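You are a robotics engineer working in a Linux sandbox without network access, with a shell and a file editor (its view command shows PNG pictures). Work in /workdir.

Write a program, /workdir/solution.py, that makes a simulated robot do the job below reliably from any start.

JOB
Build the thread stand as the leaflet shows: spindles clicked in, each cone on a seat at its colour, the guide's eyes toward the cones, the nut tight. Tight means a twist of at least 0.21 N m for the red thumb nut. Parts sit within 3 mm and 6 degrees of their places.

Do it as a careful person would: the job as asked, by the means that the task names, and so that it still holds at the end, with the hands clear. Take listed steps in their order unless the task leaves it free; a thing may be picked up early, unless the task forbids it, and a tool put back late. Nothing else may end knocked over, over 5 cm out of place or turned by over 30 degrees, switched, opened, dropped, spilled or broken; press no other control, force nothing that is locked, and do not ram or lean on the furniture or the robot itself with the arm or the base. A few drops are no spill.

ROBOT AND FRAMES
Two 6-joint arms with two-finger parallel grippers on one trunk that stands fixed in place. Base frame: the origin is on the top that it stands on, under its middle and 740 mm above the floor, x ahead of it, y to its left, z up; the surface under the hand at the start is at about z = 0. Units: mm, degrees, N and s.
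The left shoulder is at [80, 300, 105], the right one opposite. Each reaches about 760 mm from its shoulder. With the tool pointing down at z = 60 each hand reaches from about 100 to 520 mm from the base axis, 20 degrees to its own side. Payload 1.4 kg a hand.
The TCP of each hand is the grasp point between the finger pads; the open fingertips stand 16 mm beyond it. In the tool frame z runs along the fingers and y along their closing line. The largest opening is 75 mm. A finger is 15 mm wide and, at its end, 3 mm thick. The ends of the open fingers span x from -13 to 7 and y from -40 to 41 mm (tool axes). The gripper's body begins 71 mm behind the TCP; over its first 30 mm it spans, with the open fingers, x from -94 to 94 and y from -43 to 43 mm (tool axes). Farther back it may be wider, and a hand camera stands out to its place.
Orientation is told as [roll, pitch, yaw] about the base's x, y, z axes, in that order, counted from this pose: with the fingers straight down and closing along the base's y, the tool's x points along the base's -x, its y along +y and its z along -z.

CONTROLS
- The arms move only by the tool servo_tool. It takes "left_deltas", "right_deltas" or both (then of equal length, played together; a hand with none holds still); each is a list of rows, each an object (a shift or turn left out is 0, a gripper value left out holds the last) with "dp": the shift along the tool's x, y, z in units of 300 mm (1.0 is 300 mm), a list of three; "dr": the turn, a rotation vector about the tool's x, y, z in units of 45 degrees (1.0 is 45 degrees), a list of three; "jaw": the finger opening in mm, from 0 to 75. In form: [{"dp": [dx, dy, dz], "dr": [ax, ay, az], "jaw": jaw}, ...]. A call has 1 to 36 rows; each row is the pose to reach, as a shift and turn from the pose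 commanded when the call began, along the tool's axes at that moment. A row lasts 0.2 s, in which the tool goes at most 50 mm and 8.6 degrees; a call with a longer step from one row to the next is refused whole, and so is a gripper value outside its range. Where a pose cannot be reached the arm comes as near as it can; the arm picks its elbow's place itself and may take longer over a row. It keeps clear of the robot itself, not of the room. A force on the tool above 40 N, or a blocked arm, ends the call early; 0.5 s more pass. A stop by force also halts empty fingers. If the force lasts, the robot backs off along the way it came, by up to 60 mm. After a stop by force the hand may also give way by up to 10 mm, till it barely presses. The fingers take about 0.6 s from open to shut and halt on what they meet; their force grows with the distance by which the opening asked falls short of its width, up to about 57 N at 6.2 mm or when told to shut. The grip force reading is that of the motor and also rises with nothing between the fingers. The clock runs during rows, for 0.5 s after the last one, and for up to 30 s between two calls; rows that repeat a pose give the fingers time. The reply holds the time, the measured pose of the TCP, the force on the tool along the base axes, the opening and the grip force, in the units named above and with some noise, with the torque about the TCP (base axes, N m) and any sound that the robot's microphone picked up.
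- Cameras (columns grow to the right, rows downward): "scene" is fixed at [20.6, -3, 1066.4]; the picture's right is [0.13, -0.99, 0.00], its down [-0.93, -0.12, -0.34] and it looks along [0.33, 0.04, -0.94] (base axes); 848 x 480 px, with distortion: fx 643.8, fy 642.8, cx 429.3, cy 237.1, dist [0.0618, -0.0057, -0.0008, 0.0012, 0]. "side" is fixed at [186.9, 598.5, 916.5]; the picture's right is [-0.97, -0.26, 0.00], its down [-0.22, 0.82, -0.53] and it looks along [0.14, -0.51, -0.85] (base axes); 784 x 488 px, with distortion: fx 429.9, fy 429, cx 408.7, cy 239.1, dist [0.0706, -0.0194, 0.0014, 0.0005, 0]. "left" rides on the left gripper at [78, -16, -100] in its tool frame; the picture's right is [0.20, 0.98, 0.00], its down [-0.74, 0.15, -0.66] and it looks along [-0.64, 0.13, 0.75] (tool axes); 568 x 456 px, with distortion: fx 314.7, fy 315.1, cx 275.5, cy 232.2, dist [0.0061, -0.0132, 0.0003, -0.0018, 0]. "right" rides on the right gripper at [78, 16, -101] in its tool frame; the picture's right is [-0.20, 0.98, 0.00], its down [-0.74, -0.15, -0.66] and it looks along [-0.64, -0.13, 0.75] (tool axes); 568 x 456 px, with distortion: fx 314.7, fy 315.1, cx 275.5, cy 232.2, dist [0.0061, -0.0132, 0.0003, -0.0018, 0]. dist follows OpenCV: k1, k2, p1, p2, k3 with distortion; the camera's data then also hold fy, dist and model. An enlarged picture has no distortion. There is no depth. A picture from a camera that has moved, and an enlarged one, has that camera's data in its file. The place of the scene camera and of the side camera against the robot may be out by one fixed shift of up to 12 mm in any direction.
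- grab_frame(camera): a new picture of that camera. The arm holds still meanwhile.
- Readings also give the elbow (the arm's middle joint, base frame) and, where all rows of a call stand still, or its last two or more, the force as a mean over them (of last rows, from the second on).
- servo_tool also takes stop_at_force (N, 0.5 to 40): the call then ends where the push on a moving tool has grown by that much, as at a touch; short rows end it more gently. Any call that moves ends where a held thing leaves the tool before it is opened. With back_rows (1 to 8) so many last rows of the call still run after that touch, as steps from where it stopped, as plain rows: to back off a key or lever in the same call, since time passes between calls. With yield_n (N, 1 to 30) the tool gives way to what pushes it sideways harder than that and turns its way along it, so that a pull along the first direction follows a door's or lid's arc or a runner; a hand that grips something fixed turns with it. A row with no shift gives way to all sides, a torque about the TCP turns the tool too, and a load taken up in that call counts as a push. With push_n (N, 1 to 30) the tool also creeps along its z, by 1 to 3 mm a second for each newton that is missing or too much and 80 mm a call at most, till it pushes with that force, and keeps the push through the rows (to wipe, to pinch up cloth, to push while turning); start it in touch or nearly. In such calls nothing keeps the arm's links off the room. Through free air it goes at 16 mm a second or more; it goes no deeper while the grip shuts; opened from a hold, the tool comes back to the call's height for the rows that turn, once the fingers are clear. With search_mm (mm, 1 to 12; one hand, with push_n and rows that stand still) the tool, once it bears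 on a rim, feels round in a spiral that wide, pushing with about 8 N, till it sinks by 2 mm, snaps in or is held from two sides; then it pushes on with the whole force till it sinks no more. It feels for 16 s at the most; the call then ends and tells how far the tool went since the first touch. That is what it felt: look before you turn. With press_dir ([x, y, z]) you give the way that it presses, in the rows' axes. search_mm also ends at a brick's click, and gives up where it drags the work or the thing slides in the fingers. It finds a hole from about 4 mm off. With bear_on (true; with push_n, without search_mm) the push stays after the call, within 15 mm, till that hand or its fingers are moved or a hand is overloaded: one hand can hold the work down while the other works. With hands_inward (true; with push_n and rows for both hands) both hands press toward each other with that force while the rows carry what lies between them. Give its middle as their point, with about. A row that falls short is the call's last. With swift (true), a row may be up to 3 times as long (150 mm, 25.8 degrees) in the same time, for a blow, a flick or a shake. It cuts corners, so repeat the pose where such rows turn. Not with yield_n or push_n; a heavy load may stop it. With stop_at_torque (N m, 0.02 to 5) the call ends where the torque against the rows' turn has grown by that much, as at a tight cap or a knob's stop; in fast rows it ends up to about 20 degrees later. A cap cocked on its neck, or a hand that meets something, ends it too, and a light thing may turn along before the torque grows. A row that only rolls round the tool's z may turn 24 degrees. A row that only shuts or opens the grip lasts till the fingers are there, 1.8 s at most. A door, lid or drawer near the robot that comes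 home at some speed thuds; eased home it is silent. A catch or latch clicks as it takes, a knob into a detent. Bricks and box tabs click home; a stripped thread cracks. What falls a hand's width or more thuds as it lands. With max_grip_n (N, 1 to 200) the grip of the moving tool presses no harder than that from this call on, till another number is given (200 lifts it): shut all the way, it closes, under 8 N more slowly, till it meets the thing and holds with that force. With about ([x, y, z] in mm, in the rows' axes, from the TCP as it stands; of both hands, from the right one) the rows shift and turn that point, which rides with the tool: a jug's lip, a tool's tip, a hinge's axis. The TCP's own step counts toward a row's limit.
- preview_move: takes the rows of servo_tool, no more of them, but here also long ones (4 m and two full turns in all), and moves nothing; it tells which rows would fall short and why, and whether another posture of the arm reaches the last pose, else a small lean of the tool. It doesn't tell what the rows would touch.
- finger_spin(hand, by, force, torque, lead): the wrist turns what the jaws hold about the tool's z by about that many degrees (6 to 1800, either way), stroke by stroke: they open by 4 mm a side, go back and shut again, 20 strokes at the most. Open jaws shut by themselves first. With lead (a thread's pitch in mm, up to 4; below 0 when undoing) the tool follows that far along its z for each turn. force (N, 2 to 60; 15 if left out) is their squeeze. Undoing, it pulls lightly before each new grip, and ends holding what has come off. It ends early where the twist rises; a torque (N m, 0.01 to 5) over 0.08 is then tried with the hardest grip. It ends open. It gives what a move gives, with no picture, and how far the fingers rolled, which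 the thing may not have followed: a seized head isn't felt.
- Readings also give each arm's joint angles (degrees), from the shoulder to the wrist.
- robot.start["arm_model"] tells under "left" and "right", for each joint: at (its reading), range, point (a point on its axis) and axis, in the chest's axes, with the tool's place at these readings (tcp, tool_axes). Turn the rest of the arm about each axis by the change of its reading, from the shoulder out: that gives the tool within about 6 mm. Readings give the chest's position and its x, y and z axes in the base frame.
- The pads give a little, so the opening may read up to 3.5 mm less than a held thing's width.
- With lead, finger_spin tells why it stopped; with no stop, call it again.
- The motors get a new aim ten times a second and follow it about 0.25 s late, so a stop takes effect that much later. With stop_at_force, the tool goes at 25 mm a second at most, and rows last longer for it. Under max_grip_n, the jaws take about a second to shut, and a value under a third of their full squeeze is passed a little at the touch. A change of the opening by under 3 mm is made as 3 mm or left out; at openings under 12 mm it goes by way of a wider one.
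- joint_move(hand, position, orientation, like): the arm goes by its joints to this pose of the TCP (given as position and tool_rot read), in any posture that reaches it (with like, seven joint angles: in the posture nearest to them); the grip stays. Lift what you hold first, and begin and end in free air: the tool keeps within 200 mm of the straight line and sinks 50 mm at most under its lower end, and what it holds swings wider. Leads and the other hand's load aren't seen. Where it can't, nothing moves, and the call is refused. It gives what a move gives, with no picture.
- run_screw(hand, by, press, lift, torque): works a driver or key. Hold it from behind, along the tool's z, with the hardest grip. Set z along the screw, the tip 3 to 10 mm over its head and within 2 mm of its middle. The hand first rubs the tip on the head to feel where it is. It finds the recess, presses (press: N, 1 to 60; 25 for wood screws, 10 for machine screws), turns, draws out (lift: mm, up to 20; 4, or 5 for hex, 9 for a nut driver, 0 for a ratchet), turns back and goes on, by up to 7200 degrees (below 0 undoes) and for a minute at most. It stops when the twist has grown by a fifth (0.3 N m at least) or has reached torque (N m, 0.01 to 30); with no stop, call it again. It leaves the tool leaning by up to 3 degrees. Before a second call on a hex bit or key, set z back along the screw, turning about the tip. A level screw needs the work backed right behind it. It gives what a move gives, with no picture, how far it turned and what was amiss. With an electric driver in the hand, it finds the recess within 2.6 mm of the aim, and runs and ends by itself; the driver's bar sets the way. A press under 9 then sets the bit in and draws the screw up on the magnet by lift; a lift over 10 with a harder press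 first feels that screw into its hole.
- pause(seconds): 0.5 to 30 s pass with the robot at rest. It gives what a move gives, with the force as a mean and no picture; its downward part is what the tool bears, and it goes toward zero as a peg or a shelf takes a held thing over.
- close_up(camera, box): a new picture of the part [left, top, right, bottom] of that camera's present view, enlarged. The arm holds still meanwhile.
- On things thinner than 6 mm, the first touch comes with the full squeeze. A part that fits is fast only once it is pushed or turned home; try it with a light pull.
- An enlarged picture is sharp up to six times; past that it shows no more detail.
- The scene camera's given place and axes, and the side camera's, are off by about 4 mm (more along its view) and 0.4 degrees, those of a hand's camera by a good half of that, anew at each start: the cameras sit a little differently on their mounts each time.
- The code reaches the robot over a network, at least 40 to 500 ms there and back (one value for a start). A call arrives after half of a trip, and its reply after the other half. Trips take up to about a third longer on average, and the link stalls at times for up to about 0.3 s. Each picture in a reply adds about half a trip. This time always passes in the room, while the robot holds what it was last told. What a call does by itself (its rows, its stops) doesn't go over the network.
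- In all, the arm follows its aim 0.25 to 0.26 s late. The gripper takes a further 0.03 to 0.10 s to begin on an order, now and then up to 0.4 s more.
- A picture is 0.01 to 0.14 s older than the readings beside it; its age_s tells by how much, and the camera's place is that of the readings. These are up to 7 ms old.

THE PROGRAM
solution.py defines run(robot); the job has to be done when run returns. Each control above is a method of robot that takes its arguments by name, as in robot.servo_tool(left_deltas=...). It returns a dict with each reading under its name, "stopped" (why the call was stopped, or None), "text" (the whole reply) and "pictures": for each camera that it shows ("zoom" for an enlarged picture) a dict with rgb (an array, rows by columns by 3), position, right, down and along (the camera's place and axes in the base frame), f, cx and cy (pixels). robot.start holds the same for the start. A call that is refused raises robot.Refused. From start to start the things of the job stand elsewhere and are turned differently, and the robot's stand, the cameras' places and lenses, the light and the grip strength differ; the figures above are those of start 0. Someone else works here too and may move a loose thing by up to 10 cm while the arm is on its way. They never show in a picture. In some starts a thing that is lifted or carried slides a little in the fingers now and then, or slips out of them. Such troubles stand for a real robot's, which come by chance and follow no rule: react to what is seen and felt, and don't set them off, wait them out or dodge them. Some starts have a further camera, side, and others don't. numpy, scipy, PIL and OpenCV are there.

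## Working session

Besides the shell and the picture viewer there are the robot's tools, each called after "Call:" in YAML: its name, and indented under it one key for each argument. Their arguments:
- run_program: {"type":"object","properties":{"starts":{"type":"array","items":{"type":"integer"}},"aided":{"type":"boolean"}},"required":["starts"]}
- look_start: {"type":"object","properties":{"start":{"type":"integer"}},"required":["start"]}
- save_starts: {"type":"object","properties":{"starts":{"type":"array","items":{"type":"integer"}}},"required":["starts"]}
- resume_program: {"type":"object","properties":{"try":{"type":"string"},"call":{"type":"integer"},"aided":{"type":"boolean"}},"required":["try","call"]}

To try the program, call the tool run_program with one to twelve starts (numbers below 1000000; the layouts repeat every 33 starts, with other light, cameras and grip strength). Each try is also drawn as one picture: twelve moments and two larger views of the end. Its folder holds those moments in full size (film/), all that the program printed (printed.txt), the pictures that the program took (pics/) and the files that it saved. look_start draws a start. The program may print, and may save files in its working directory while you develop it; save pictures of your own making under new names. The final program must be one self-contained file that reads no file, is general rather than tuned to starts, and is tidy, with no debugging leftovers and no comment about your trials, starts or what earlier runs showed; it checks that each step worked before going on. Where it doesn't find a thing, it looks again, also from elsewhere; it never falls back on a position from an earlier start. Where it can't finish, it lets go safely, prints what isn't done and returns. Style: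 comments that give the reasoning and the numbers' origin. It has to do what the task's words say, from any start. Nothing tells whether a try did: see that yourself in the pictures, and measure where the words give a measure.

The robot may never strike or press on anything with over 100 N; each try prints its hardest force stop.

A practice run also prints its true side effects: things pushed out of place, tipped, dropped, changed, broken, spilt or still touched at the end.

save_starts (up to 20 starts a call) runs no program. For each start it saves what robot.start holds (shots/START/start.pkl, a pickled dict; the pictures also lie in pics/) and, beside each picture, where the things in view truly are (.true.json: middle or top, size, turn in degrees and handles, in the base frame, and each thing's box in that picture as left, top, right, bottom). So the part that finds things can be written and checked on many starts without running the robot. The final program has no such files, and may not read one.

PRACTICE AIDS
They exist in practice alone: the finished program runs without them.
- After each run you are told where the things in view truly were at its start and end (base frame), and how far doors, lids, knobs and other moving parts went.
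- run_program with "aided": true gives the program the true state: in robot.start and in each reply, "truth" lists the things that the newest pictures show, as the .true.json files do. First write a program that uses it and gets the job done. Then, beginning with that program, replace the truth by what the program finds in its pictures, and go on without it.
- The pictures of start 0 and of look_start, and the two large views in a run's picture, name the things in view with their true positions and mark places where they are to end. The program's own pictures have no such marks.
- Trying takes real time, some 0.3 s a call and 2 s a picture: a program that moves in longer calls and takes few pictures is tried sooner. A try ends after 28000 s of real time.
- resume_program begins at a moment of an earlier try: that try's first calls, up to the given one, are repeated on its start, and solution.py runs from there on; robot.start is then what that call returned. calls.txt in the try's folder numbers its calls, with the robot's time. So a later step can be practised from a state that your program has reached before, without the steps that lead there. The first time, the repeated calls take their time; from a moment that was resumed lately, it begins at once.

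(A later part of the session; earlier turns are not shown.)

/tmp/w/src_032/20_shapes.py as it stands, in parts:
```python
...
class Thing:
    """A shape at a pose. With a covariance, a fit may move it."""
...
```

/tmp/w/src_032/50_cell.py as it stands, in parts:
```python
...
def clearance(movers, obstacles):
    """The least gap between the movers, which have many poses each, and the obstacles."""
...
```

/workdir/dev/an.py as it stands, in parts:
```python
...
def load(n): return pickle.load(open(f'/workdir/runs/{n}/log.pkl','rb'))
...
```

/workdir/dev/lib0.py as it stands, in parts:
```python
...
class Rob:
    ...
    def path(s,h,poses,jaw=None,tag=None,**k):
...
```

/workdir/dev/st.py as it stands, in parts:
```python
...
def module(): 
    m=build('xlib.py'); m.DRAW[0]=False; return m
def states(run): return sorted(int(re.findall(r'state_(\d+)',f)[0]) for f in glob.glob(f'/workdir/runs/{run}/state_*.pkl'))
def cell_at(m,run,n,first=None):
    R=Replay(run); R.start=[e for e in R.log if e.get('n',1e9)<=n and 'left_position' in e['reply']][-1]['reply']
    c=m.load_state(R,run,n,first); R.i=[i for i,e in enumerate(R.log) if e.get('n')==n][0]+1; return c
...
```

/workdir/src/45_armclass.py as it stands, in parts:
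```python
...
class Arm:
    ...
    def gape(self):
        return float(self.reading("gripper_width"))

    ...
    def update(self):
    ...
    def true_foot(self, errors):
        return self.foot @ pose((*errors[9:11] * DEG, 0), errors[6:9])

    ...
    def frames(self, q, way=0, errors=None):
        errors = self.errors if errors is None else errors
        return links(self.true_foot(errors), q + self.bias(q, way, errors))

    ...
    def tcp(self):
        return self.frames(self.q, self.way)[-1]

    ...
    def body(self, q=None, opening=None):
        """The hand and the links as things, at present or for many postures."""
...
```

```bash
cd /workdir; sed -n 229,234p runs/033_start80/notes.txt | cut -c1-260; grep -n "|" runs/033_start80/notes.txt | cut -c1-240 | grep -v heard; grep -n "|" runs/033_start{39,42,90}/notes.txt | cut -c1-240 | grep -v "heard: snap"; cat src/40_arm.py; sed -n 113,158p runs/033_start42/notes.txt | cut -c1-170
```

```text
[347] PLAN seat 3.01 [('left', 25, 40)]
[352] inspect <seat [ 159.2 -297.2   -0.4] lean 0.1 yaw 1.0 sup 0.94/135> rot[-0.09 -0.03  0.  ] mm[-2.09  0.35 -0.47] ov_042.jpg
[354] inspect <seat [ 159.2 -297.1   -0.7] lean 0.1 yaw 1.0 sup 0.92/130> rot[ 0.02  0.04 -0.  ] mm[-0.04  0.15 -0.31] ov_043.jpg
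[355]    | left hand out of reach, approached as far as the arm can: row 4 (row 4: the arm would meet the other arm; short by 5.0 mm and 0.0 degrees)
[356] TROUBLE the left arm stopped: out of reach oves[0].arm, part, moves[0].grip)
    ~~~~~~~~~^^^^^^^^^^^^^^^^^^^^^^^^^^^^^^^^^^^^^^^^^
232:[355]    | left hand out of reach, approached as far as the arm can: row 4 (row 4: the arm would meet the other arm; short by 5.0 mm and 0.0 degrees)
248:[357]    | the right upper arm leant on something, up to 9 N
252:[363]    | left hand out of reach, approached as far as the arm can: row 5 (row 5: the arm would meet the other arm; short by 7.0 mm and 0.0 degrees)
268:[365]    | the right upper arm leant on something, up to 9 N
272:[371]    | left hand out of reach, approached as far as the arm can: row 5 (row 5: the arm would meet the other arm; short by 9.0 mm and 0.0 degrees)
288:[373]    | the right upper arm leant on something, up to 9 N
292:[379]    | left hand out of reach, approached as far as the arm can: row 5 (row 5: the arm would meet the other arm; short by 6.0 mm and 0.0 degrees)
308:[381]    | the right upper arm leant on something, up to 9 N
312:[387]    | left hand out of reach, approached as far as the arm can: row 5 (row 5: the arm would meet the other arm; short by 9.0 mm and 0.0 degrees)
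328:[389]    | the right upper arm leant on something, up to 9 N
329:[390]    | left hand out of reach, approached as far as the arm can: row 1 (row 1: the arm would meet the other arm; short by 3.0 mm and 0.0 degrees)
343:[392]    | the right upper arm leant on something, up to 10 N
347:[398]    | left hand out of reach, approached as far as the arm can: row 5 (row 5: the arm would meet the other arm; short by 8.0 mm and 0.0 degrees)
363:[400]    | the right upper arm leant on something, up to 9 N
367:[406]    | left hand out of reach, approached as far as the arm can: row 5 (row 5: the arm would meet the other arm; short by 8.0 mm and 1.0 degrees)
383:[408]    | the right upper arm leant on something, up to 9 N
387:[414]    | left hand out of reach, approached as far as the arm can: row 5 (row 5: the arm would meet the other arm; short by 8.0 mm and 0.0 degrees)
403:[416]    | the right upper arm leant on something, up to 9 N
runs/033_start39/notes.txt:469:[709]    | stopped in row 6 (right hand): the torque grew by the amount asked; the commanded pose is now the measured one
runs/033_start90/notes.txt:457:[648]    | stopped in row 4 (right hand): the torque grew by the amount asked; the commanded pose is now the measured one


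# ----------------------------------------------------------------------------------------------
# The arms. Joint angles are kept as six radians, signed alike for both arms. The link lengths
# and joint ranges are those of robot.start["arm_model"], turned back to the zero pose.
# ----------------------------------------------------------------------------------------------
TOOL_DOWN = np.diag([-1.0, 1.0, -1.0, 1.0])
LOW = np.array([-148, -88, 2, -88, -88, -118]) * DEG
HIGH = np.array([148, 118, 175, 88, 88, 118]) * DEG
UPPER_ARM, FOREARM, WRIST, REACH = 264.0, (245.0, 0.0, 60.0), 74.0, (44.0, 0.0, 166.3)
LINK_MASS = (1.5, 1.0, 0.5, 1.1)  # kg, rough: they only scale the sag that is calibrated
STIFFNESS = np.array([80, 80, 80, 25, 10, 10])  # N m a radian, from the force readings in a push
FRICTION = np.array([0.24, 0.5, 0.48, 0.45, 0.42, 0.33]) * DEG  # how far a joint rests behind its aim

# What may differ from the readings, as (usual value, deviation), in mm and degrees: joint zeros,
# the foot's place and tilt, the camera's mount, sag per N m of gravity, and play in the joints.
ERRORS = np.array([(0, 1.5)] * 6 + [(0, 6)] * 3 + [(0, 0.8)] * 2 + [(0, 2.5)] * 3 + [(0, 0.3)] * 3
                  + [(0, 1e-3), (0.06, 0.05), (0.14, 0.07), (0.14, 0.1), (0.27, 0.1), (0, 1e-3)]
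                  + [(-0.15, 0.03), (-0.02, 0.02), (0, 0.02), (-0.02, 0.02), (-0.06, 0.03), (-0.02, 0.02)])


def links(foot, q):
    """Frames of the six joints and of the TCP; q may hold many postures."""
    q = np.moveaxis(np.asarray(q), -1, 0)
    frames = [foot @ turn(2, q[0])]
    for offset, axis, angle in (((20, 0, 105), 1, q[1]), ((0, 0, UPPER_ARM), 1, q[2] - np.pi / 2),
                                (FOREARM, 1, q[3] - np.pi / 2), ((0, 0, -WRIST), 0, -q[4]),
                                ((0, 0, 0), 2, -q[5])):
        frames.append(frames[-1] @ shift(offset) @ turn(axis, angle))
    return frames + [frames[-1] @ TOOL_DOWN @ shift(REACH)]


def jacobian(frames, point):
    """Rows: turn and shift (mm) of a point on the hand for one radian of each joint."""
    axes = np.stack([frames[j][..., :3, k] * sign for j, (k, sign) in
                     enumerate(((2, 1), (1, 1), (1, 1), (1, 1), (0, -1), (2, -1)))], -2)
    levers = np.stack([point - frame[..., :3, 3] for frame in frames[:6]], -2)
    return np.swapaxes(np.concatenate([axes, np.cross(axes, levers)], -1), -1, -2)


def gravity(frames):
    """The joints' torque (N m) from the arm's weight."""
    places = [frame[..., :3, 3] for frame in frames]
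    centres = [(places[j] + places[j + 1]) / 2 for j in (1, 2, 3)] + [0.7 * places[5] + 0.3 * places[6]]
    return sum(-9.81e-3 * mass * jacobian(frames, centre)[..., 5, :] * (np.arange(6) <= last)
               for mass, centre, last in zip(LINK_MASS, centres, (1, 2, 3, 5)))


def solve_joints(foot, T):
    """Joint angles for TCP poses, NaN where the arm is too short. The last two axes meet in the
    plane of the first four links, so the solution is closed."""
    W = inv(foot) @ T @ shift(np.negative(REACH)) @ TOOL_DOWN
    heading = np.arctan2(W[..., 1, 3], W[..., 0, 3])
    W = turn(2, -heading) @ W
    pitch = np.arctan2(W[..., 0, 2], W[..., 2, 2])
    out = W[..., 0, 3] - 20 + WRIST * np.sin(pitch)
    up = W[..., 2, 3] - 105 + WRIST * np.cos(pitch)
    forearm = np.linalg.norm(FOREARM)
    cosine = (out ** 2 + up ** 2 - UPPER_ARM ** 2 - forearm ** 2) / (2 * UPPER_ARM * forearm)
    bend = np.arccos(np.where(np.abs(cosine) <= 1, cosine, np.nan))
    shoulder = np.arctan2(out, up) - np.arctan2(forearm * np.sin(bend), UPPER_ARM + forearm * np.cos(bend))
    elbow = bend + np.arctan2(FOREARM[2], FOREARM[0])
    return np.stack([heading, shoulder, elbow, pitch + np.pi - shoulder - elbow,
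                     np.arcsin(np.clip(W[..., 1, 2], -1, 1)), -np.arctan2(W[..., 1, 0], W[..., 1, 1])], -1)


def joint_room(q):
    """Degrees to the nearest joint limit; negative where there is no such posture."""
    return np.nan_to_num(np.minimum(q - LOW, HIGH - q).min(-1) / DEG, nan=-99)


def tool_turn(heading, tilt):
    """The tool pointing down, tipped by tilt toward a heading, with its closing line level."""
    return turn(2, heading) @ turn(1, np.negative(tilt)) @ TOOL_DOWN
[151] PLAN spindle 4.90 [('right', 10, 50)]
[154] inspect <spindle [ 499.7 -570.5   10. ] lean 0.1 yaw -89.0 sup 0.78/61> rot[-0.08 -0.1   0.  ] mm[ 0.77 -5.78  1.01] ov_011.jpg
[156] inspect <spindle [ 499.7 -570.    10.4] lean 0.1 yaw -89.0 sup 0.84/64> rot[ 0.02  0.12 -0.01] mm[0.08 0.46 0.37] ov_012.jpg
[157] at grip rot[-0.05  0.08 -0.13] mm[-0.27 -0.01 -0.52]
[158] shut 8.60 50.0 rot[ 0.1   0.14 -0.12] mm[-0.45 -0.02 -1.23]
[159] lifted 8.60 [-7.3  1.5 -2.5]
[164] work <spindle [348.  -89.9  30.3] lean 1.7 yaw 37.1 sup 0.94/182> <base [ 365.2 -161.9   -0.2] lean 0.2 yaw -98.0 sup 1.00/381> rot[ 1.54 -2.05 -0.01] mm[-0.6  -0.3
[173] lined up rot[-0.03 -0.11  0.02] mm[-0.43 -0.18  0.09]
[175] work <spindle [352.6 -88.   22.2] lean 0.3 yaw 37.0 sup 0.95/177> <base [ 364.6 -161.8    0.3] lean 0.2 yaw -98.0 sup 1.00/127> rot[-0.05  0.01  0.  ] mm[-0.39 -0.2
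[183] lined up rot[ 0.15 -0.52 -0.33] mm[0.89 0.9  0.81]
[184] enter [-0.78 -0.46 -7.1 ] [-0.8  1.3  0.3]
[185] press 10 rot[-0.03 -0.58  0.01] mm[1.98 0.39 0.01] [ 0.5 -0.7  9.8]
[186] press 14 rot[ 0.35 -1.32  0.05] mm[ 4.94  2.01 -0.73] [-0.7 -0.8 11.8]
[187] press 18 rot[ 0.29 -1.37 -0.07] mm[ 6.52  2.54 -2.53] [-1.3 -1.4 14.6]
[188] press 22 rot[ 0.11 -1.42 -0.15] mm[ 6.8   1.77 -6.4 ] [-0.1 -2.6 17.8]
[189] press 26 rot[-0.07 -1.27 -0.15] mm[ 5.45  0.5  -9.2 ] [-2.1 -2.7 20.6]
[194] measure <spindle [351.9 -87.9   7.7] lean 0.6 yaw -97.9 sup 0.84/103> <base [ 364.5 -161.9   -0.4] lean 0.2 yaw -97.9 sup 0.99/128> rot[-0.46  0.58 -0.  ] mm[-0.62 
[194] TROUBLE the spindle has not clicked in Traceback (most recent call last):
  File "solution.py", line 2429, in persist
    return step(cell, *arguments)
  File "solution.py", line 2570, in fit_part
    install(cell, fetch(cell, part, site), site)
    ~~~~~~~^^^^^^^^^^^^^^^^^^^^^^^^^^^^^^^^^^^^^
  File "solution.py", line 2099, in install
    raise Trouble("the spindle has not clicked in")
<run_path>.Trouble: the spindle has not clicked in

[194] PLAN spindle 0.28 [('right', 10, 10)]
[197] inspect <spindle [352.9 -88.    8.5] lean 0.1 yaw -97.9 sup 0.91/119> rot[-0.06  0.1   0.  ] mm[ 0.53 -0.6   0.12] ov_016.jpg
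[199] inspect <spindle [353.  -87.5   8.4] lean 0.1 yaw -97.9 sup 0.92/121> rot[ 0.07  0.01 -0.01] mm[ 0.04  0.56 -0.02] ov_017.jpg
[201] at grip rot[-0.18  0.04  0.01] mm[-0.71 -0.12 -1.64]
[202] shut 8.80 49.9 rot[-0.33  0.17 -0.01] mm[-0.71 -0.3  -2.52]
[203] lifted 8.80 [-3.5 -2.7 -2.8]
[208] work <spindle [351.4 -87.9  30.1] lean 0.2 yaw -68.0 sup 0.87/143> <base [ 364.9 -161.5    0.7] lean 0.1 yaw -97.8 sup 1.00/510> rot[ 0.06 -0.26  0.02] mm[ 0.58  0.
[209] lined up rot[-0.09  0.04  0.21] mm[-0.17 -0.02 -2.65]
[211] work <spindle [352.8 -87.2  20.2] lean 0.3 yaw -67.6 sup 0.92/142> <base [ 365.4 -162.1    0.4] lean 0.1 yaw -97.9 sup 0.98/135> rot[ 0.17 -0.19 -0.01] mm[-0.    0.
[212] lined up rot[ 0.11 -0.31  0.33] mm[-0.24  0.13 -2.17]
[213] enter [-0.31  0.81 -4.31] [-0.1  0.1  0.9]
[214] press 10 rot[-0.36  0.45  0.19] mm[-1.21 -0.33  1.17] [ 2.4  1.5 11. ]
[215] press 14 rot[-0.4   0.52  0.14] mm[-1.46 -0.56  0.85] [ 2.5  1.9 15.3]
[216] press 18 rot[-0.45  0.48  0.15] mm[-1.67 -0.92  0.51] [ 1.7  0.9 18.5]
[217]    | heard: snap
[217] press 22 rot[-0.47  0.49  0.09] mm[-1.74 -1.03 -0.48] [ 2.   1.7 21.1]
[222] measure <spindle [352.8 -87.5   6.9] lean 0.4 yaw -97.8 sup 0.95/122> <base [ 365.1 -161.6    0.3] lean 0.2 yaw -97.8 sup 1.00/174> rot[-0.36  0.48  0.  ] mm[-0.27 
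[224] STATE spindle clock 485
[224] PLAN spindle 0.87 [('right', 10, 20)]
```

View /workdir/runs/033_start80/film.png

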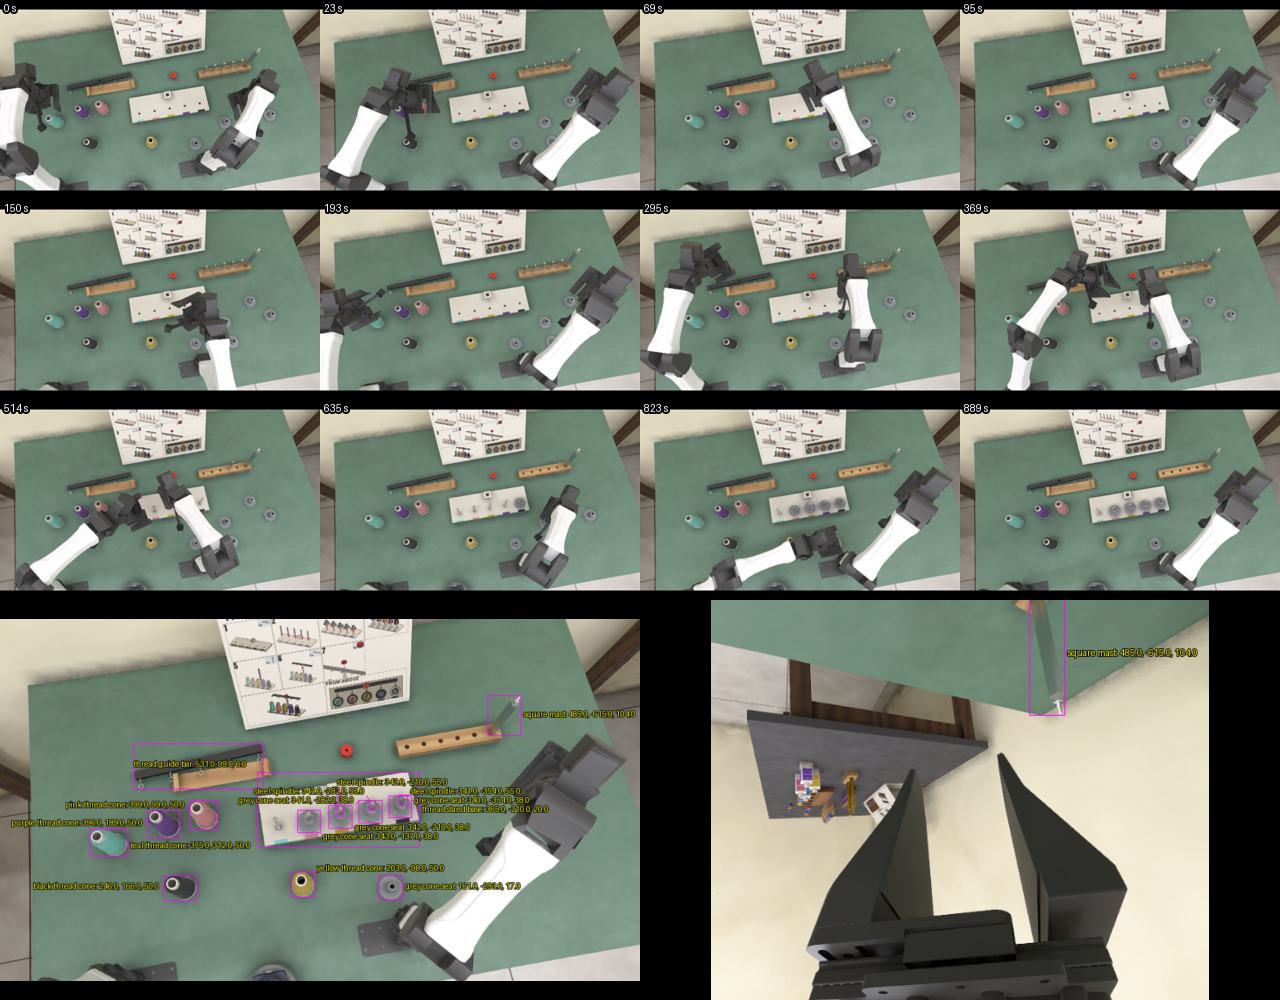

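```bash
cd /workdir; cat dev/st.py; grep -n "LINKS\|KEEP_OUT\|CAMERA_CASE\|BRACKET" src/*.py | head -20; sed -n '/^def hand_shape/,$p' src/20_shapes.py; ls runs/033_start80 | head -30; tail -30 runs/033_start80/calls.txt | cut -c1-200 | head -5
```

```text
"""Offline access to the states and pictures of full runs."""
import sys; sys.path.insert(0,'/workdir/dev')
from off import *
import re
def module(): 
    m=build('xlib.py'); m.DRAW[0]=False; return m
def states(run): return sorted(int(re.findall(r'state_(\d+)',f)[0]) for f in glob.glob(f'/workdir/runs/{run}/state_*.pkl'))
def cell_at(m,run,n,first=None):
    R=Replay(run); R.start=[e for e in R.log if e.get('n',1e9)<=n and 'left_position' in e['reply']][-1]['reply']
    c=m.load_state(R,run,n,first); R.i=[i for i,e in enumerate(R.log) if e.get('n')==n][0]+1; return c
def views_of(m,run,only=None):
    st=pickle.load(open(f'/workdir/runs/{run}/state_{states(run)[0]}.pkl','rb'))
    return run_views(m,run,[a['errors'] for a in st['arms']],only)[1]
src/20_shapes.py:210:CAMERA_CASE = Shape([box((-22, 22), (-13, 13), (-26, -1))])
src/20_shapes.py:211:BRACKET = Shape([box((-20, 76), (-22, 22), (-126, -110))])
src/20_shapes.py:212:LINKS = [Shape([drum((55, 0), (55, 150))]), Shape([box((-40, 40), (-48, 48), (-40, 300))]),
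src/20_shapes.py:216:KEEP_OUT = [Shape([box((-41, 41), (-27, 27), (-35, 290))]), Shape([box((-55, 55), (-34, 34), (0, 142))]),
src/45_armclass.py:75:                Thing("camera", CAMERA_CASE, frames[-1] @ self.lens_mount()),
src/45_armclass.py:76:                Thing("bracket", BRACKET, frames[-1]),
src/45_armclass.py:77:                *(Thing("link", LINKS[j], frames[j]) for j in (3, 2, 1, 0)),
src/45_armclass.py:78:                Thing("foot", KEEP_OUT[-1], self.true_foot(self.errors))]
src/45_armclass.py:85:            parts = [(hand_shape(2 * round(opening / 2)), KEYED[0]), (CAMERA_CASE, self.mount)]
src/45_armclass.py:87:            for link, shape in zip((frames[1], frames[0], foot), KEEP_OUT):
src/65_planning.py:150:            Thing("camera", CAMERA_CASE, tools @ arm.mount)]
def hand_shape(opening):
    """The gripper in the tool frame, as the other hand's camera shows it."""
    motor = Solid(drum((29, -88), (29, -200)).corners - (44, 0, 0))
    return Shape([*finger_solids(-1, opening), *finger_solids(1, opening), motor,
                  box((-100, 10), (-45, 45), (-90, -71)), box((-95, -70), (-30, 30), (-110, -90))])


# The camera's case and its bracket, in the camera's frame, then the arm's links in their frames.
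CAMERA_CASE = Shape([box((-22, 22), (-13, 13), (-26, -1))])
BRACKET = Shape([box((-20, 76), (-22, 22), (-126, -110))])
LINKS = [Shape([drum((55, 0), (55, 150))]), Shape([box((-40, 40), (-48, 48), (-40, 300))]),
         Shape([box((-40, 275), (-40, 40), (-35, 95))]), Shape([box((-38, 38), (-45, 45), (-105, 35))])]
# The robot keeps a hand out of these boxes round the arm's upper link, its column and its foot, as
# preview_move tells.
KEEP_OUT = [Shape([box((-41, 41), (-27, 27), (-35, 290))]), Shape([box((-55, 55), (-34, 34), (0, 142))]),
            Shape([box((-36, 36), (-104, 104), (0, 70))])]
calls.txt
film
film.png
log.pkl
notes.txt
ov
ov_001.jpg
ov_002.jpg
ov_003.jpg
ov_004.jpg
ov_005.jpg
ov_006.jpg
ov_007.jpg
ov_008.jpg
ov_009.jpg
ov_010.jpg
ov_011.jpg
ov_012.jpg
ov_013.jpg
ov_014.jpg
ov_015.jpg
ov_016.jpg
ov_017.jpg
ov_018.jpg
ov_019.jpg
ov_020.jpg
ov_021.jpg
ov_022.jpg
ov_023.jpg
ov_024.jpg
390 834.3 s servo_tool
391 835.3 s joint_move
392 837.0 s servo_tool
393 839.8 s servo_tool
394 843.2 s servo_tool
```

```bash
cd /workdir; cat dev/devtools.py dev/xlib.py; grep -n "^35[2-8]\b\|^ *35[2-8]\b" runs/033_start80/calls.txt | cut -c1-300
```

```text
# ---- development only ----
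import os, pickle, time, traceback
np.set_printoptions(precision=2, suppress=True, linewidth=200)
class Spy:
    def __init__(s, robot):
        s.r = robot; s.start = robot.start; s.Refused = robot.Refused; s.log = []; s.n = 0; s.clock = 0
    def __getattr__(s, name):
        def f(**k):
            t = time.time()
            try: r = getattr(s.r, name)(**k)
            except s.Refused as e:
                s.log.append(dict(name=name, args=k, refused=str(e))); raise
            s.n += 1; s.clock = r.get('clock', s.clock)
            lite = dict(r); lite['pictures'] = {c: {a: b for a, b in p.items() if a != 'rgb'} for c, p in r.get('pictures', {}).items()}
            s.log.append(dict(name=name, args=k, reply=lite, n=s.n, dt=time.time() - t))
            for l in r['text'].split('\n'):
                if l and name not in ('close_up', 'grab_frame') and not l.startswith(('clock', 'left_', 'right_', 'chest', 'left joints', 'right joints', 'truth')): say('   |', l[:200])
            if r.get('truth') and r.get('pictures'): say('   truth', *[f"{t['name'].split()[-1]} {np.round(t['centre'], 1)} yaw {t.get('yaw', 0):.1f};" for t in r['truth'] if t['name'].split()[-1] in WATCHED])
            return r
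        return f
WATCHED = ('nut', 'bar', 'mast', 'base')
SPY = None; NOTE_N = [0]; LINES = []; DRAW = [True]
def say(*a):
    LINES.append(f'[{SPY.n if SPY else 0}] ' + ' '.join(str(x) for x in a))
    if ECHO[0]: print(LINES[-1])
ECHO = [False]
def overlay(view, things, others=()):
    im = np.ascontiguousarray(np.clip(view.image, 0, 255).astype(np.uint8)[..., ::-1])
    for t in things:
        pts, px, nr, col = view.outline(t, [*things, *others])
        if not len(pts): continue
        sc = view.scale(pts.mean(0)); off = view.find_edges(px, nr, col, 1.5 + 0.15 * sc)
        for p, o in zip(px, off):
            cv2.circle(im, (int(round(p[0] * 8)), int(round(p[1] * 8))), 8, (0, 255, 0) if abs(o) < 0.8 + 0.15 * sc else (0, 0, 255), -1, cv2.LINE_AA, 3)
    return im
def note(*a):
    out = []; views = things = None
    for x in a:
        if isinstance(x, list) and x and isinstance(x[0], View): views = x
        elif isinstance(x, list) and x and isinstance(x[0], Thing):
            things = x; out += [f'<{t.name} {t.T[:3, 3].round(1)} lean {lean_of(t.T) / DEG:.1f} yaw {yaw_of(t.T) / DEG:.1f} sup {getattr(t, "support", -1):.2f}/{getattr(t, "seen", -1)}>' for t in x]
        elif isinstance(x, np.ndarray) and x.shape == (6,) and np.abs(x[:3]).max() < 0.5: out.append(f'rot{(x[:3] / DEG).round(2)} mm{x[3:].round(2)}')
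        elif isinstance(x, (float, np.floating)): out.append(f'{x:.2f}')
        else: out.append(x)
    if views and things and DRAW[0]:
        NOTE_N[0] += 1; os.makedirs('ov', exist_ok=True)
        ims = [overlay(v, things, [t for t in CELL[0].things if all(np.abs(t.T - u.T).max() > 8 or t.shape is not u.shape for u in things)] if CELL[0] else ()) for v in views]; H = max(i.shape[0] for i in ims)
        name = f'ov_{NOTE_N[0]:03d}.jpg'
        cv2.imwrite(name, np.hstack([np.pad(i, ((0, H - i.shape[0]), (0, 2), (0, 0))) for i in ims]), [1, 85]); out.append(name)
    say(*out)
CELL = [None]
def truth_things(start):
    return start.get('truth', [])
def dev_run(robot, body):
    global SPY
    SPY = Spy(robot); t0 = time.time(); c0 = time.process_time()
    try: body(SPY)
    except Exception:
        say(traceback.format_exc()); print(traceback.format_exc()[-900:])
    finally:
        start = dict(robot.start)
        pickle.dump(dict(start=start, log=SPY.log), open('log.pkl', 'wb'))
        open('notes.txt', 'w').write('\n'.join(LINES) + '\n')
        print(f'calls {SPY.n} clock {SPY.clock:.0f} real {time.time() - t0:.0f} cpu {time.process_time() - c0:.0f}')
def from_truth(t):
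    shape = {'thread stand base': BASE, 'grey cone seat': SEAT, 'square mast': MAST, 'thread guide bar': BAR, 'steel spindle': SPINDLE}.get(t['name'], CONE if 'cone' in t['name'] else NUT)
    name = {BASE: 'base', SEAT: 'seat', MAST: 'mast', BAR: 'bar', SPINDLE: 'spindle', NUT: 'nut'}.get(shape, t['name'].split()[0] + ' cone')
    T = level(*t['centre'][:2], t['foot_top_z'][0], t['yaw'] * DEG)
    if shape is BAR: T = T @ shift(0, 12.7, 0)
    return Thing(name, shape, T)
def truth_world(truth, leaflet=(566, 83, -94.5), nut=None):
    things = [from_truth(t) for t in truth if 'spindle' not in t['name']]
    things.sort(key=lambda t: t.name != 'base')
    mast = [t for t in things if t.name == 'mast'][0]; x, y = mast.T[:2, 3]
    things += [Thing('spindle', SPINDLE, level(x, y + 42 * k, 9)) for k in range(5, 0, -1)]
    things.append(Thing('rack', RACK, level(x, y + 105, 0, -90 * DEG)))
    things.append(Thing('leaflet', LEAFLET, level(*leaflet[:2], 0, leaflet[2] * DEG)))
    if nut and not [t for t in things if t.name == 'nut']: things.append(Thing('nut', NUT, level(*nut)))
    return things
def save_state(cell, name):
    idx = lambda t: None if t is None else cell.things.index(t)
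    st = dict(n=SPY.n, tables=cell.tables, colours=getattr(cell, 'colours', None), things=[(t.name, t.T, t.site and (idx(t.site.target), t.site.pose, t.site.depth)) for t in cell.things],
              arms=[dict(errors=a.errors, aim=a.aim, way=a.way, mount=a.mount, in_hand=a.in_hand, hold=a.hold, held=idx(a.held)) for a in cell.arms])
    pickle.dump(st, open(f'state_{SPY.n}.pkl', 'wb')); say('STATE', name, f'clock {SPY.clock:.0f}')
def checkpoint(cell, name): save_state(cell, name)
def shape_named(n): return CONE if 'cone' in n else dict(base=BASE, seat=SEAT, mast=MAST, bar=BAR, spindle=SPINDLE, nut=NUT, rack=RACK, rest=REST, leaflet=LEAFLET)[n]
def load_state(robot, run, n, first=None):
    st = pickle.load(open(f'/workdir/runs/{run}/state_{n}.pkl', 'rb')); first = pickle.load(open(f'/workdir/runs/{first or run}/log.pkl', 'rb'))['start']
    now = robot.start; robot.start = first; cell = CELL[0] = Cell(robot); cell.reply = now; cell.unknown = []; robot.n = n
    cell.things = [Thing(n, shape_named(n), T) for n, T, _ in st['things']]; cell.tables = st['tables']; cell.colours = st['colours']
    for t, (_, _, s) in zip(cell.things, st['things']): t.site = s and Site(cell.things[s[0]], *s[1:])
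    for a, s in zip(cell.arms, st['arms']):
        a.q = solve_joints(a.foot, a.read_pose()); h = s.pop('held'); a.__dict__.update(s); a.held = None if h is None else cell.things[h]
    return cell
def named(cell, n): return [t for t in cell.things if t.name == n]
352:352 774.5 s close_up
353:353 776.5 s servo_tool
354:354 776.7 s close_up
355:355 778.5 s servo_tool
356:356 779.4 s joint_move
357:357 781.2 s servo_tool
358:358 783.9 s servo_tool
```

```bash
cd /workdir; cat > /tmp/w/a1.py <<'E'
import sys; sys.path.insert(0,'/workdir/dev')
from st import *
m=module(); run='033_start80'
log=pickle.load(open(f'/workdir/runs/{run}/log.pkl','rb'))['log']
n=[s for s in states(run)][-1]
c=cell_at(m,run,n)
L,R=c.arms
for e in log:
    if e.get('n') in (353,355,356,357,358,363,365,390,392) and 'left_position' in e['reply']:
        c.reply=e['reply']
        for a in c.arms: a.update()
        print(e['n'], e['name'], np.round(L.q/m.DEG), np.round(R.q/m.DEG), L.tcp()[:3,3].round(), L.gape(), e['reply']['left_contact_force'], [l for l in e['reply']['text'].split('\n') if 'leant' in l or 'reach' in l])
        b=L.body(L.q[None]); o=R.body()
        keep=[m.Thing('k',s,T) for s,T in zip(m.KEEP_OUT,(R.frames(R.q)[1],R.frames(R.q)[0],R.true_foot(R.errors)))]
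        for part in b[:5]:
            print('   ',part.name,[round(float(m.clearance([part],[t])[0]),1) for t in o[4:]], 'keepout', [round(float(m.clearance([part],[t])[0]),1) for t in keep])
print(R.foot[:3,3], R.errors[:11].round(1), L.errors[:11].round(1))
E
python3 /tmp/w/a1.py
```

```text
353 servo_tool [-78.  44.  64.  33.   7.   7.] [-50.  -7.  67.  80.   0.   2.] [ 159. -270.   53.] 42.0 [-0.7, 6.4, -1.8] []
    hand [45.0, -21.1, -10.6, 13.5] keepout [-3.7, -0.1, 13.5]
    camera [45.0, 45.0, 45.0, 45.0] keepout [45.0, 45.0, 45.0]
    bracket [45.0, 45.0, 45.0, 36.5] keepout [45.0, 45.0, 36.5]
    link [45.0, 26.6, 40.9, 45.0] keepout [45.0, 45.0, 45.0]
    link [45.0, 45.0, 45.0, 45.0] keepout [45.0, 45.0, 45.0]
355 servo_tool [-78.  49.  60.  32.   7.   6.] [-50.  -7.  67.  80.   0.   2.] [ 159. -286.   41.] 42.0 [-1.4, 10.2, -1.1] ['left hand out of reach, approached as far as the arm can: row 4 (row 4: the arm would meet the other arm; short by 5.0 mm and 0.0 degrees)']
    hand [45.0, -23.5, -14.6, 5.5] keepout [-9.1, -9.3, 5.5]
    camera [45.0, 45.0, 45.0, 34.0] keepout [45.0, 45.0, 34.0]
    bracket [45.0, 45.0, 45.0, 33.1] keepout [45.0, 45.0, 33.1]
    link [45.0, 17.4, 30.2, 45.0] keepout [38.5, 40.0, 45.0]
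    link [45.0, 45.0, 45.0, 45.0] keepout [45.0, 45.0, 45.0]
356 joint_move [-78.  49.  60.  33.   7.   6.] [-50.  -7.  67.  80.   0.   2.] [ 159. -286.   41.] 42.0 [-0.4, 0.5, 0.0] []
    hand [45.0, -22.9, -13.9, 6.1] keepout [-8.4, -8.6, 6.1]
    camera [45.0, 45.0, 45.0, 34.1] keepout [45.0, 45.0, 34.1]
    bracket [45.0, 45.0, 45.0, 33.7] keepout [45.0, 45.0, 33.7]
    link [45.0, 18.1, 30.7, 45.0] keepout [39.1, 40.6, 45.0]
    link [45.0, 45.0, 45.0, 45.0] keepout [45.0, 45.0, 45.0]
357 servo_tool [-77.  49.  60.  32.   6.   6.] [-50.  -7.  67.  80.   0.   2.] [ 165. -285.   42.] 59.0 [2.8, -0.6, 0.3] ['the right upper arm leant on something, up to 9 N']
    hand [45.0, -24.0, -15.2, 4.6] keepout [-9.4, -9.3, 4.6]
    camera [45.0, 45.0, 45.0, 34.4] keepout [45.0, 45.0, 34.4]
    bracket [45.0, 45.0, 45.0, 39.2] keepout [45.0, 45.0, 39.2]
    link [45.0, 23.1, 32.5, 45.0] keepout [44.2, 45.0, 45.0]
    link [45.0, 45.0, 45.0, 45.0] keepout [45.0, 45.0, 45.0]
358 servo_tool [-77.  39.  69.  33.   7.   7.] [-50.  -7.  67.  80.   0.   2.] [ 162. -253.   75.] 59.0 [1.8, -4.6, 0.4] []
    hand [45.0, -15.6, -1.3, 19.8] keepout [5.5, 15.3, 19.8]
    camera [45.0, 45.0, 45.0, 45.0] keepout [45.0, 45.0, 45.0]
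    bracket [45.0, 45.0, 45.0, 45.0] keepout [45.0, 45.0, 45.0]
    link [45.0, 42.4, 45.0, 45.0] keepout [45.0, 45.0, 45.0]
    link [45.0, 45.0, 45.0, 45.0] keepout [45.0, 45.0, 45.0]
363 servo_tool [-78.  49.  59.  33.   6.   6.] [-50.  -7.  67.  80.   0.   2.] [ 161. -288.   40.] 42.0 [-1.6, 7.0, 0.0] ['left hand out of reach, approached as far as the arm can: row 5 (row 5: the arm would meet the other arm; short by 7.0 mm and 0.0 degrees)']
    hand [45.0, -21.4, -13.9, 6.8] keepout [-9.5, -8.4, 6.8]
    camera [45.0, 45.0, 45.0, 31.9] keepout [45.0, 45.0, 31.9]
    bracket [45.0, 45.0, 44.1, 33.9] keepout [45.0, 45.0, 33.9]
    link [45.0, 16.6, 29.1, 45.0] keepout [37.7, 39.2, 45.0]
    link [45.0, 45.0, 45.0, 45.0] keepout [45.0, 45.0, 45.0]
365 servo_tool [-77.  49.  59.  33.   6.   6.] [-50.  -7.  67.  80.   0.   2.] [ 167. -287.   41.] 58.8 [2.4, -1.3, 0.4] ['the right upper arm leant on something, up to 9 N']
    hand [45.0, -21.2, -13.9, 6.7] keepout [-9.2, -8.1, 6.7]
    camera [45.0, 45.0, 45.0, 32.3] keepout [45.0, 45.0, 32.3]
    bracket [45.0, 45.0, 45.0, 39.9] keepout [45.0, 45.0, 39.9]
    link [45.0, 22.2, 31.8, 45.0] keepout [43.3, 44.6, 45.0]
    link [45.0, 45.0, 45.0, 45.0] keepout [45.0, 45.0, 45.0]
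390 servo_tool [-77.  49.  59.  33.   6.   6.] [-50.  -7.  67.  80.   0.   2.] [ 166. -285.   41.] 58.8 [1.4, -0.6, 0.3] ['left hand out of reach, approached as far as the arm can: row 1 (row 1: the arm would meet the other arm; short by 3.0 mm and 0.0 degrees)']
    hand [45.0, -22.4, -14.1, 6.0] keepout [-8.8, -7.7, 6.0]
    camera [45.0, 45.0, 45.0, 33.9] keepout [45.0, 45.0, 33.9]
    bracket [45.0, 45.0, 45.0, 39.5] keepout [45.0, 45.0, 39.5]
    link [45.0, 22.8, 31.9, 45.0] keepout [43.8, 45.0, 45.0]
    link [45.0, 45.0, 45.0, 45.0] keepout [45.0, 45.0, 45.0]
392 servo_tool [-77.  49.  59.  33.   5.   6.] [-50.  -7.  67.  80.   0.   2.] [ 175. -284.   41.] 74.8 [2.9, -1.2, 1.6] ['the right upper arm leant on something, up to 10 N']
    hand [45.0, -22.0, -14.4, 5.7] keepout [-8.8, -7.6, 5.7]
    camera [45.0, 45.0, 45.0, 34.3] keepout [45.0, 45.0, 34.3]
    bracket [45.0, 45.0, 45.0, 45.0] keepout [45.0, 45.0, 45.0]
    link [45.0, 28.1, 31.9, 45.0] keepout [45.0, 45.0, 45.0]
    link [45.0, 45.0, 45.0, 45.0] keepout [45.0, 45.0, 45.0]
[  60. -300.    0.] [-0.5  0.1 -0.2  0.7  0.5 -3.   5.5  0.1 -2.1 -0.  -0.8] [-0.7  0.9 -1.2 -2.5  0.6  1.1 -3.6  1.2  3.2  0.3 -1. ]
```

```bash
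cd /workdir; tail -32 runs/033_start42/notes.txt | cut -c1-160; cat > /tmp/w/a2.py <<'E'
import sys; sys.path.insert(0,'/workdir/dev')
from st import *
m=module(); run='033_start42'
log=pickle.load(open(f'/workdir/runs/{run}/log.pkl','rb'))['log']
n=[s for s in states(run)][-1]
c=cell_at(m,run,n)
L,R=c.arms
for e in log:
    if e.get('n',0)>=n-2 and 'left_position' in e['reply']:
        c.reply=e['reply']
        for a in c.arms: a.update()
        print(e['n'], e['name'], np.round(L.q/m.DEG,1), np.round(R.q/m.DEG,1), e['reply']['right_joint angles'], e['reply']['right_position'], e['reply']['right_tool_rot'])
E
python3 /tmp/w/a2.py
```

```text
  File "solution.py", line 2655, in dev_run
    try: body(SPY)
         ~~~~^^^^^
  File "solution.py", line 2700, in body
    try: _run(robot)
         ~~~~^^^^^^^
  File "solution.py", line 2596, in run
    stand_down(cell)
    ~~~~~~~~~~^^^^^^
  File "solution.py", line 2447, in stand_down
    set_down(cell, arm, T @ resting(arm.held.shape, tilt))
    ~~~~~~~~^^^^^^^^^^^^^^^^^^^^^^^^^^^^^^^^^^^^^^^^^^^^^^
  File "solution.py", line 2108, in set_down
    cell.travel(arm, arm.joints_for(tool_for(arm, goal, 25)))
    ~~~~~~~~~~~^^^^^^^^^^^^^^^^^^^^^^^^^^^^^^^^^^^^^^^^^^^^^^
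  File "solution.py", line 1072, in travel
    rows = self.route(arm, goal, opening)
  File "solution.py", line 1058, in route
    rows = self.rows_through(arm, [arm.q, *detour, goal])
  File "solution.py", line 1029, in rows_through
    steps = twist_between(poses[:-1], poses[1:])
  File "solution.py", line 92, in twist_between
    return np.concatenate([Rotation.from_matrix(R).as_rotvec(), B[..., :3, 3] - A[..., :3, 3]], -1)
                           ~~~~~~~~~~~~~~~~~~~~^^^
  File "scipy/spatial/transform/_rotation.pyx", line 1159, in scipy.spatial.transform._rotation.Rotation.from_matrix
    u, s, vh = gufunc(a, signature=signature)
               ~~~~~~^^^^^^^^^^^^^^^^^^^^^^^^
    raise LinAlgError("SVD did not converge")
numpy.linalg.LinAlgError: SVD did not converge

513 servo_tool [47.7 -8.5 67.1 80.  -3.1 -1.9] [ 23.9  -0.3 111.6  52.   -8.7 -30.7] [23.9, -0.3, 0.0, 111.6, 52.0, 81.3, -30.7] [334.7, -174.7, 93.7] [-1.3, -18.8, 56.1]
514 servo_tool [47.7 -8.5 67.1 80.  -3.1 -1.9] [ 21.5  -5.6 101.8  67.4  -9.6 -32.6] [21.5, -5.6, 0.0, 101.8, 67.4, 80.4, -32.6] [316.3, -194.5, 158.6] [-1.1, -18.9, 55.6]
516 servo_tool [47.7 -8.5 67.1 80.  -3.1 -1.9] [46.6 43.  37.4 78.6 -0.5 -8.8] [46.6, 43.0, 0.0, 37.4, 78.6, 89.5, -8.8] [391.5, 43.3, 158.0] [-2.9, -20.8, 56.0]
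518 servo_tool [47.7 -8.5 67.1 80.  -3.1 -1.9] [46.9 45.7 41.6 71.8 -0.4 -8.4] [46.9, 45.8, 0.0, 41.6, 71.7, 89.6, -8.4] [402.4, 58.8, 120.3] [-2.8, -20.7, 56.0]
520 servo_tool [47.7 -8.5 67.1 80.  -3.1 -1.9] [47.1 50.2 44.  64.6 -0.4 -8.3] [47.1, 50.2, 0.0, 44.0, 64.6, 89.6, -8.3] [416.2, 76.0, 76.0] [-2.8, -21.1, 56.0]
521 servo_tool [47.7 -8.5 67.1 80.  -3.1 -1.9] [47.1 50.6 43.6 64.8 -0.3 -8.3] [47.1, 50.6, 0.0, 43.6, 64.8, 89.7, -8.3] [416.5, 76.2, 74.4] [-2.9, -20.8, 56.1]
522 servo_tool [47.7 -8.5 67.1 80.  -3.1 -1.9] [nan nan nan nan nan nan] [47.1, 59.7, 0.0, 15.0, 82.0, 89.8, -8.3] [420.3, 79.6, 122.6] [-3.3, -23.0, 56.2]
```

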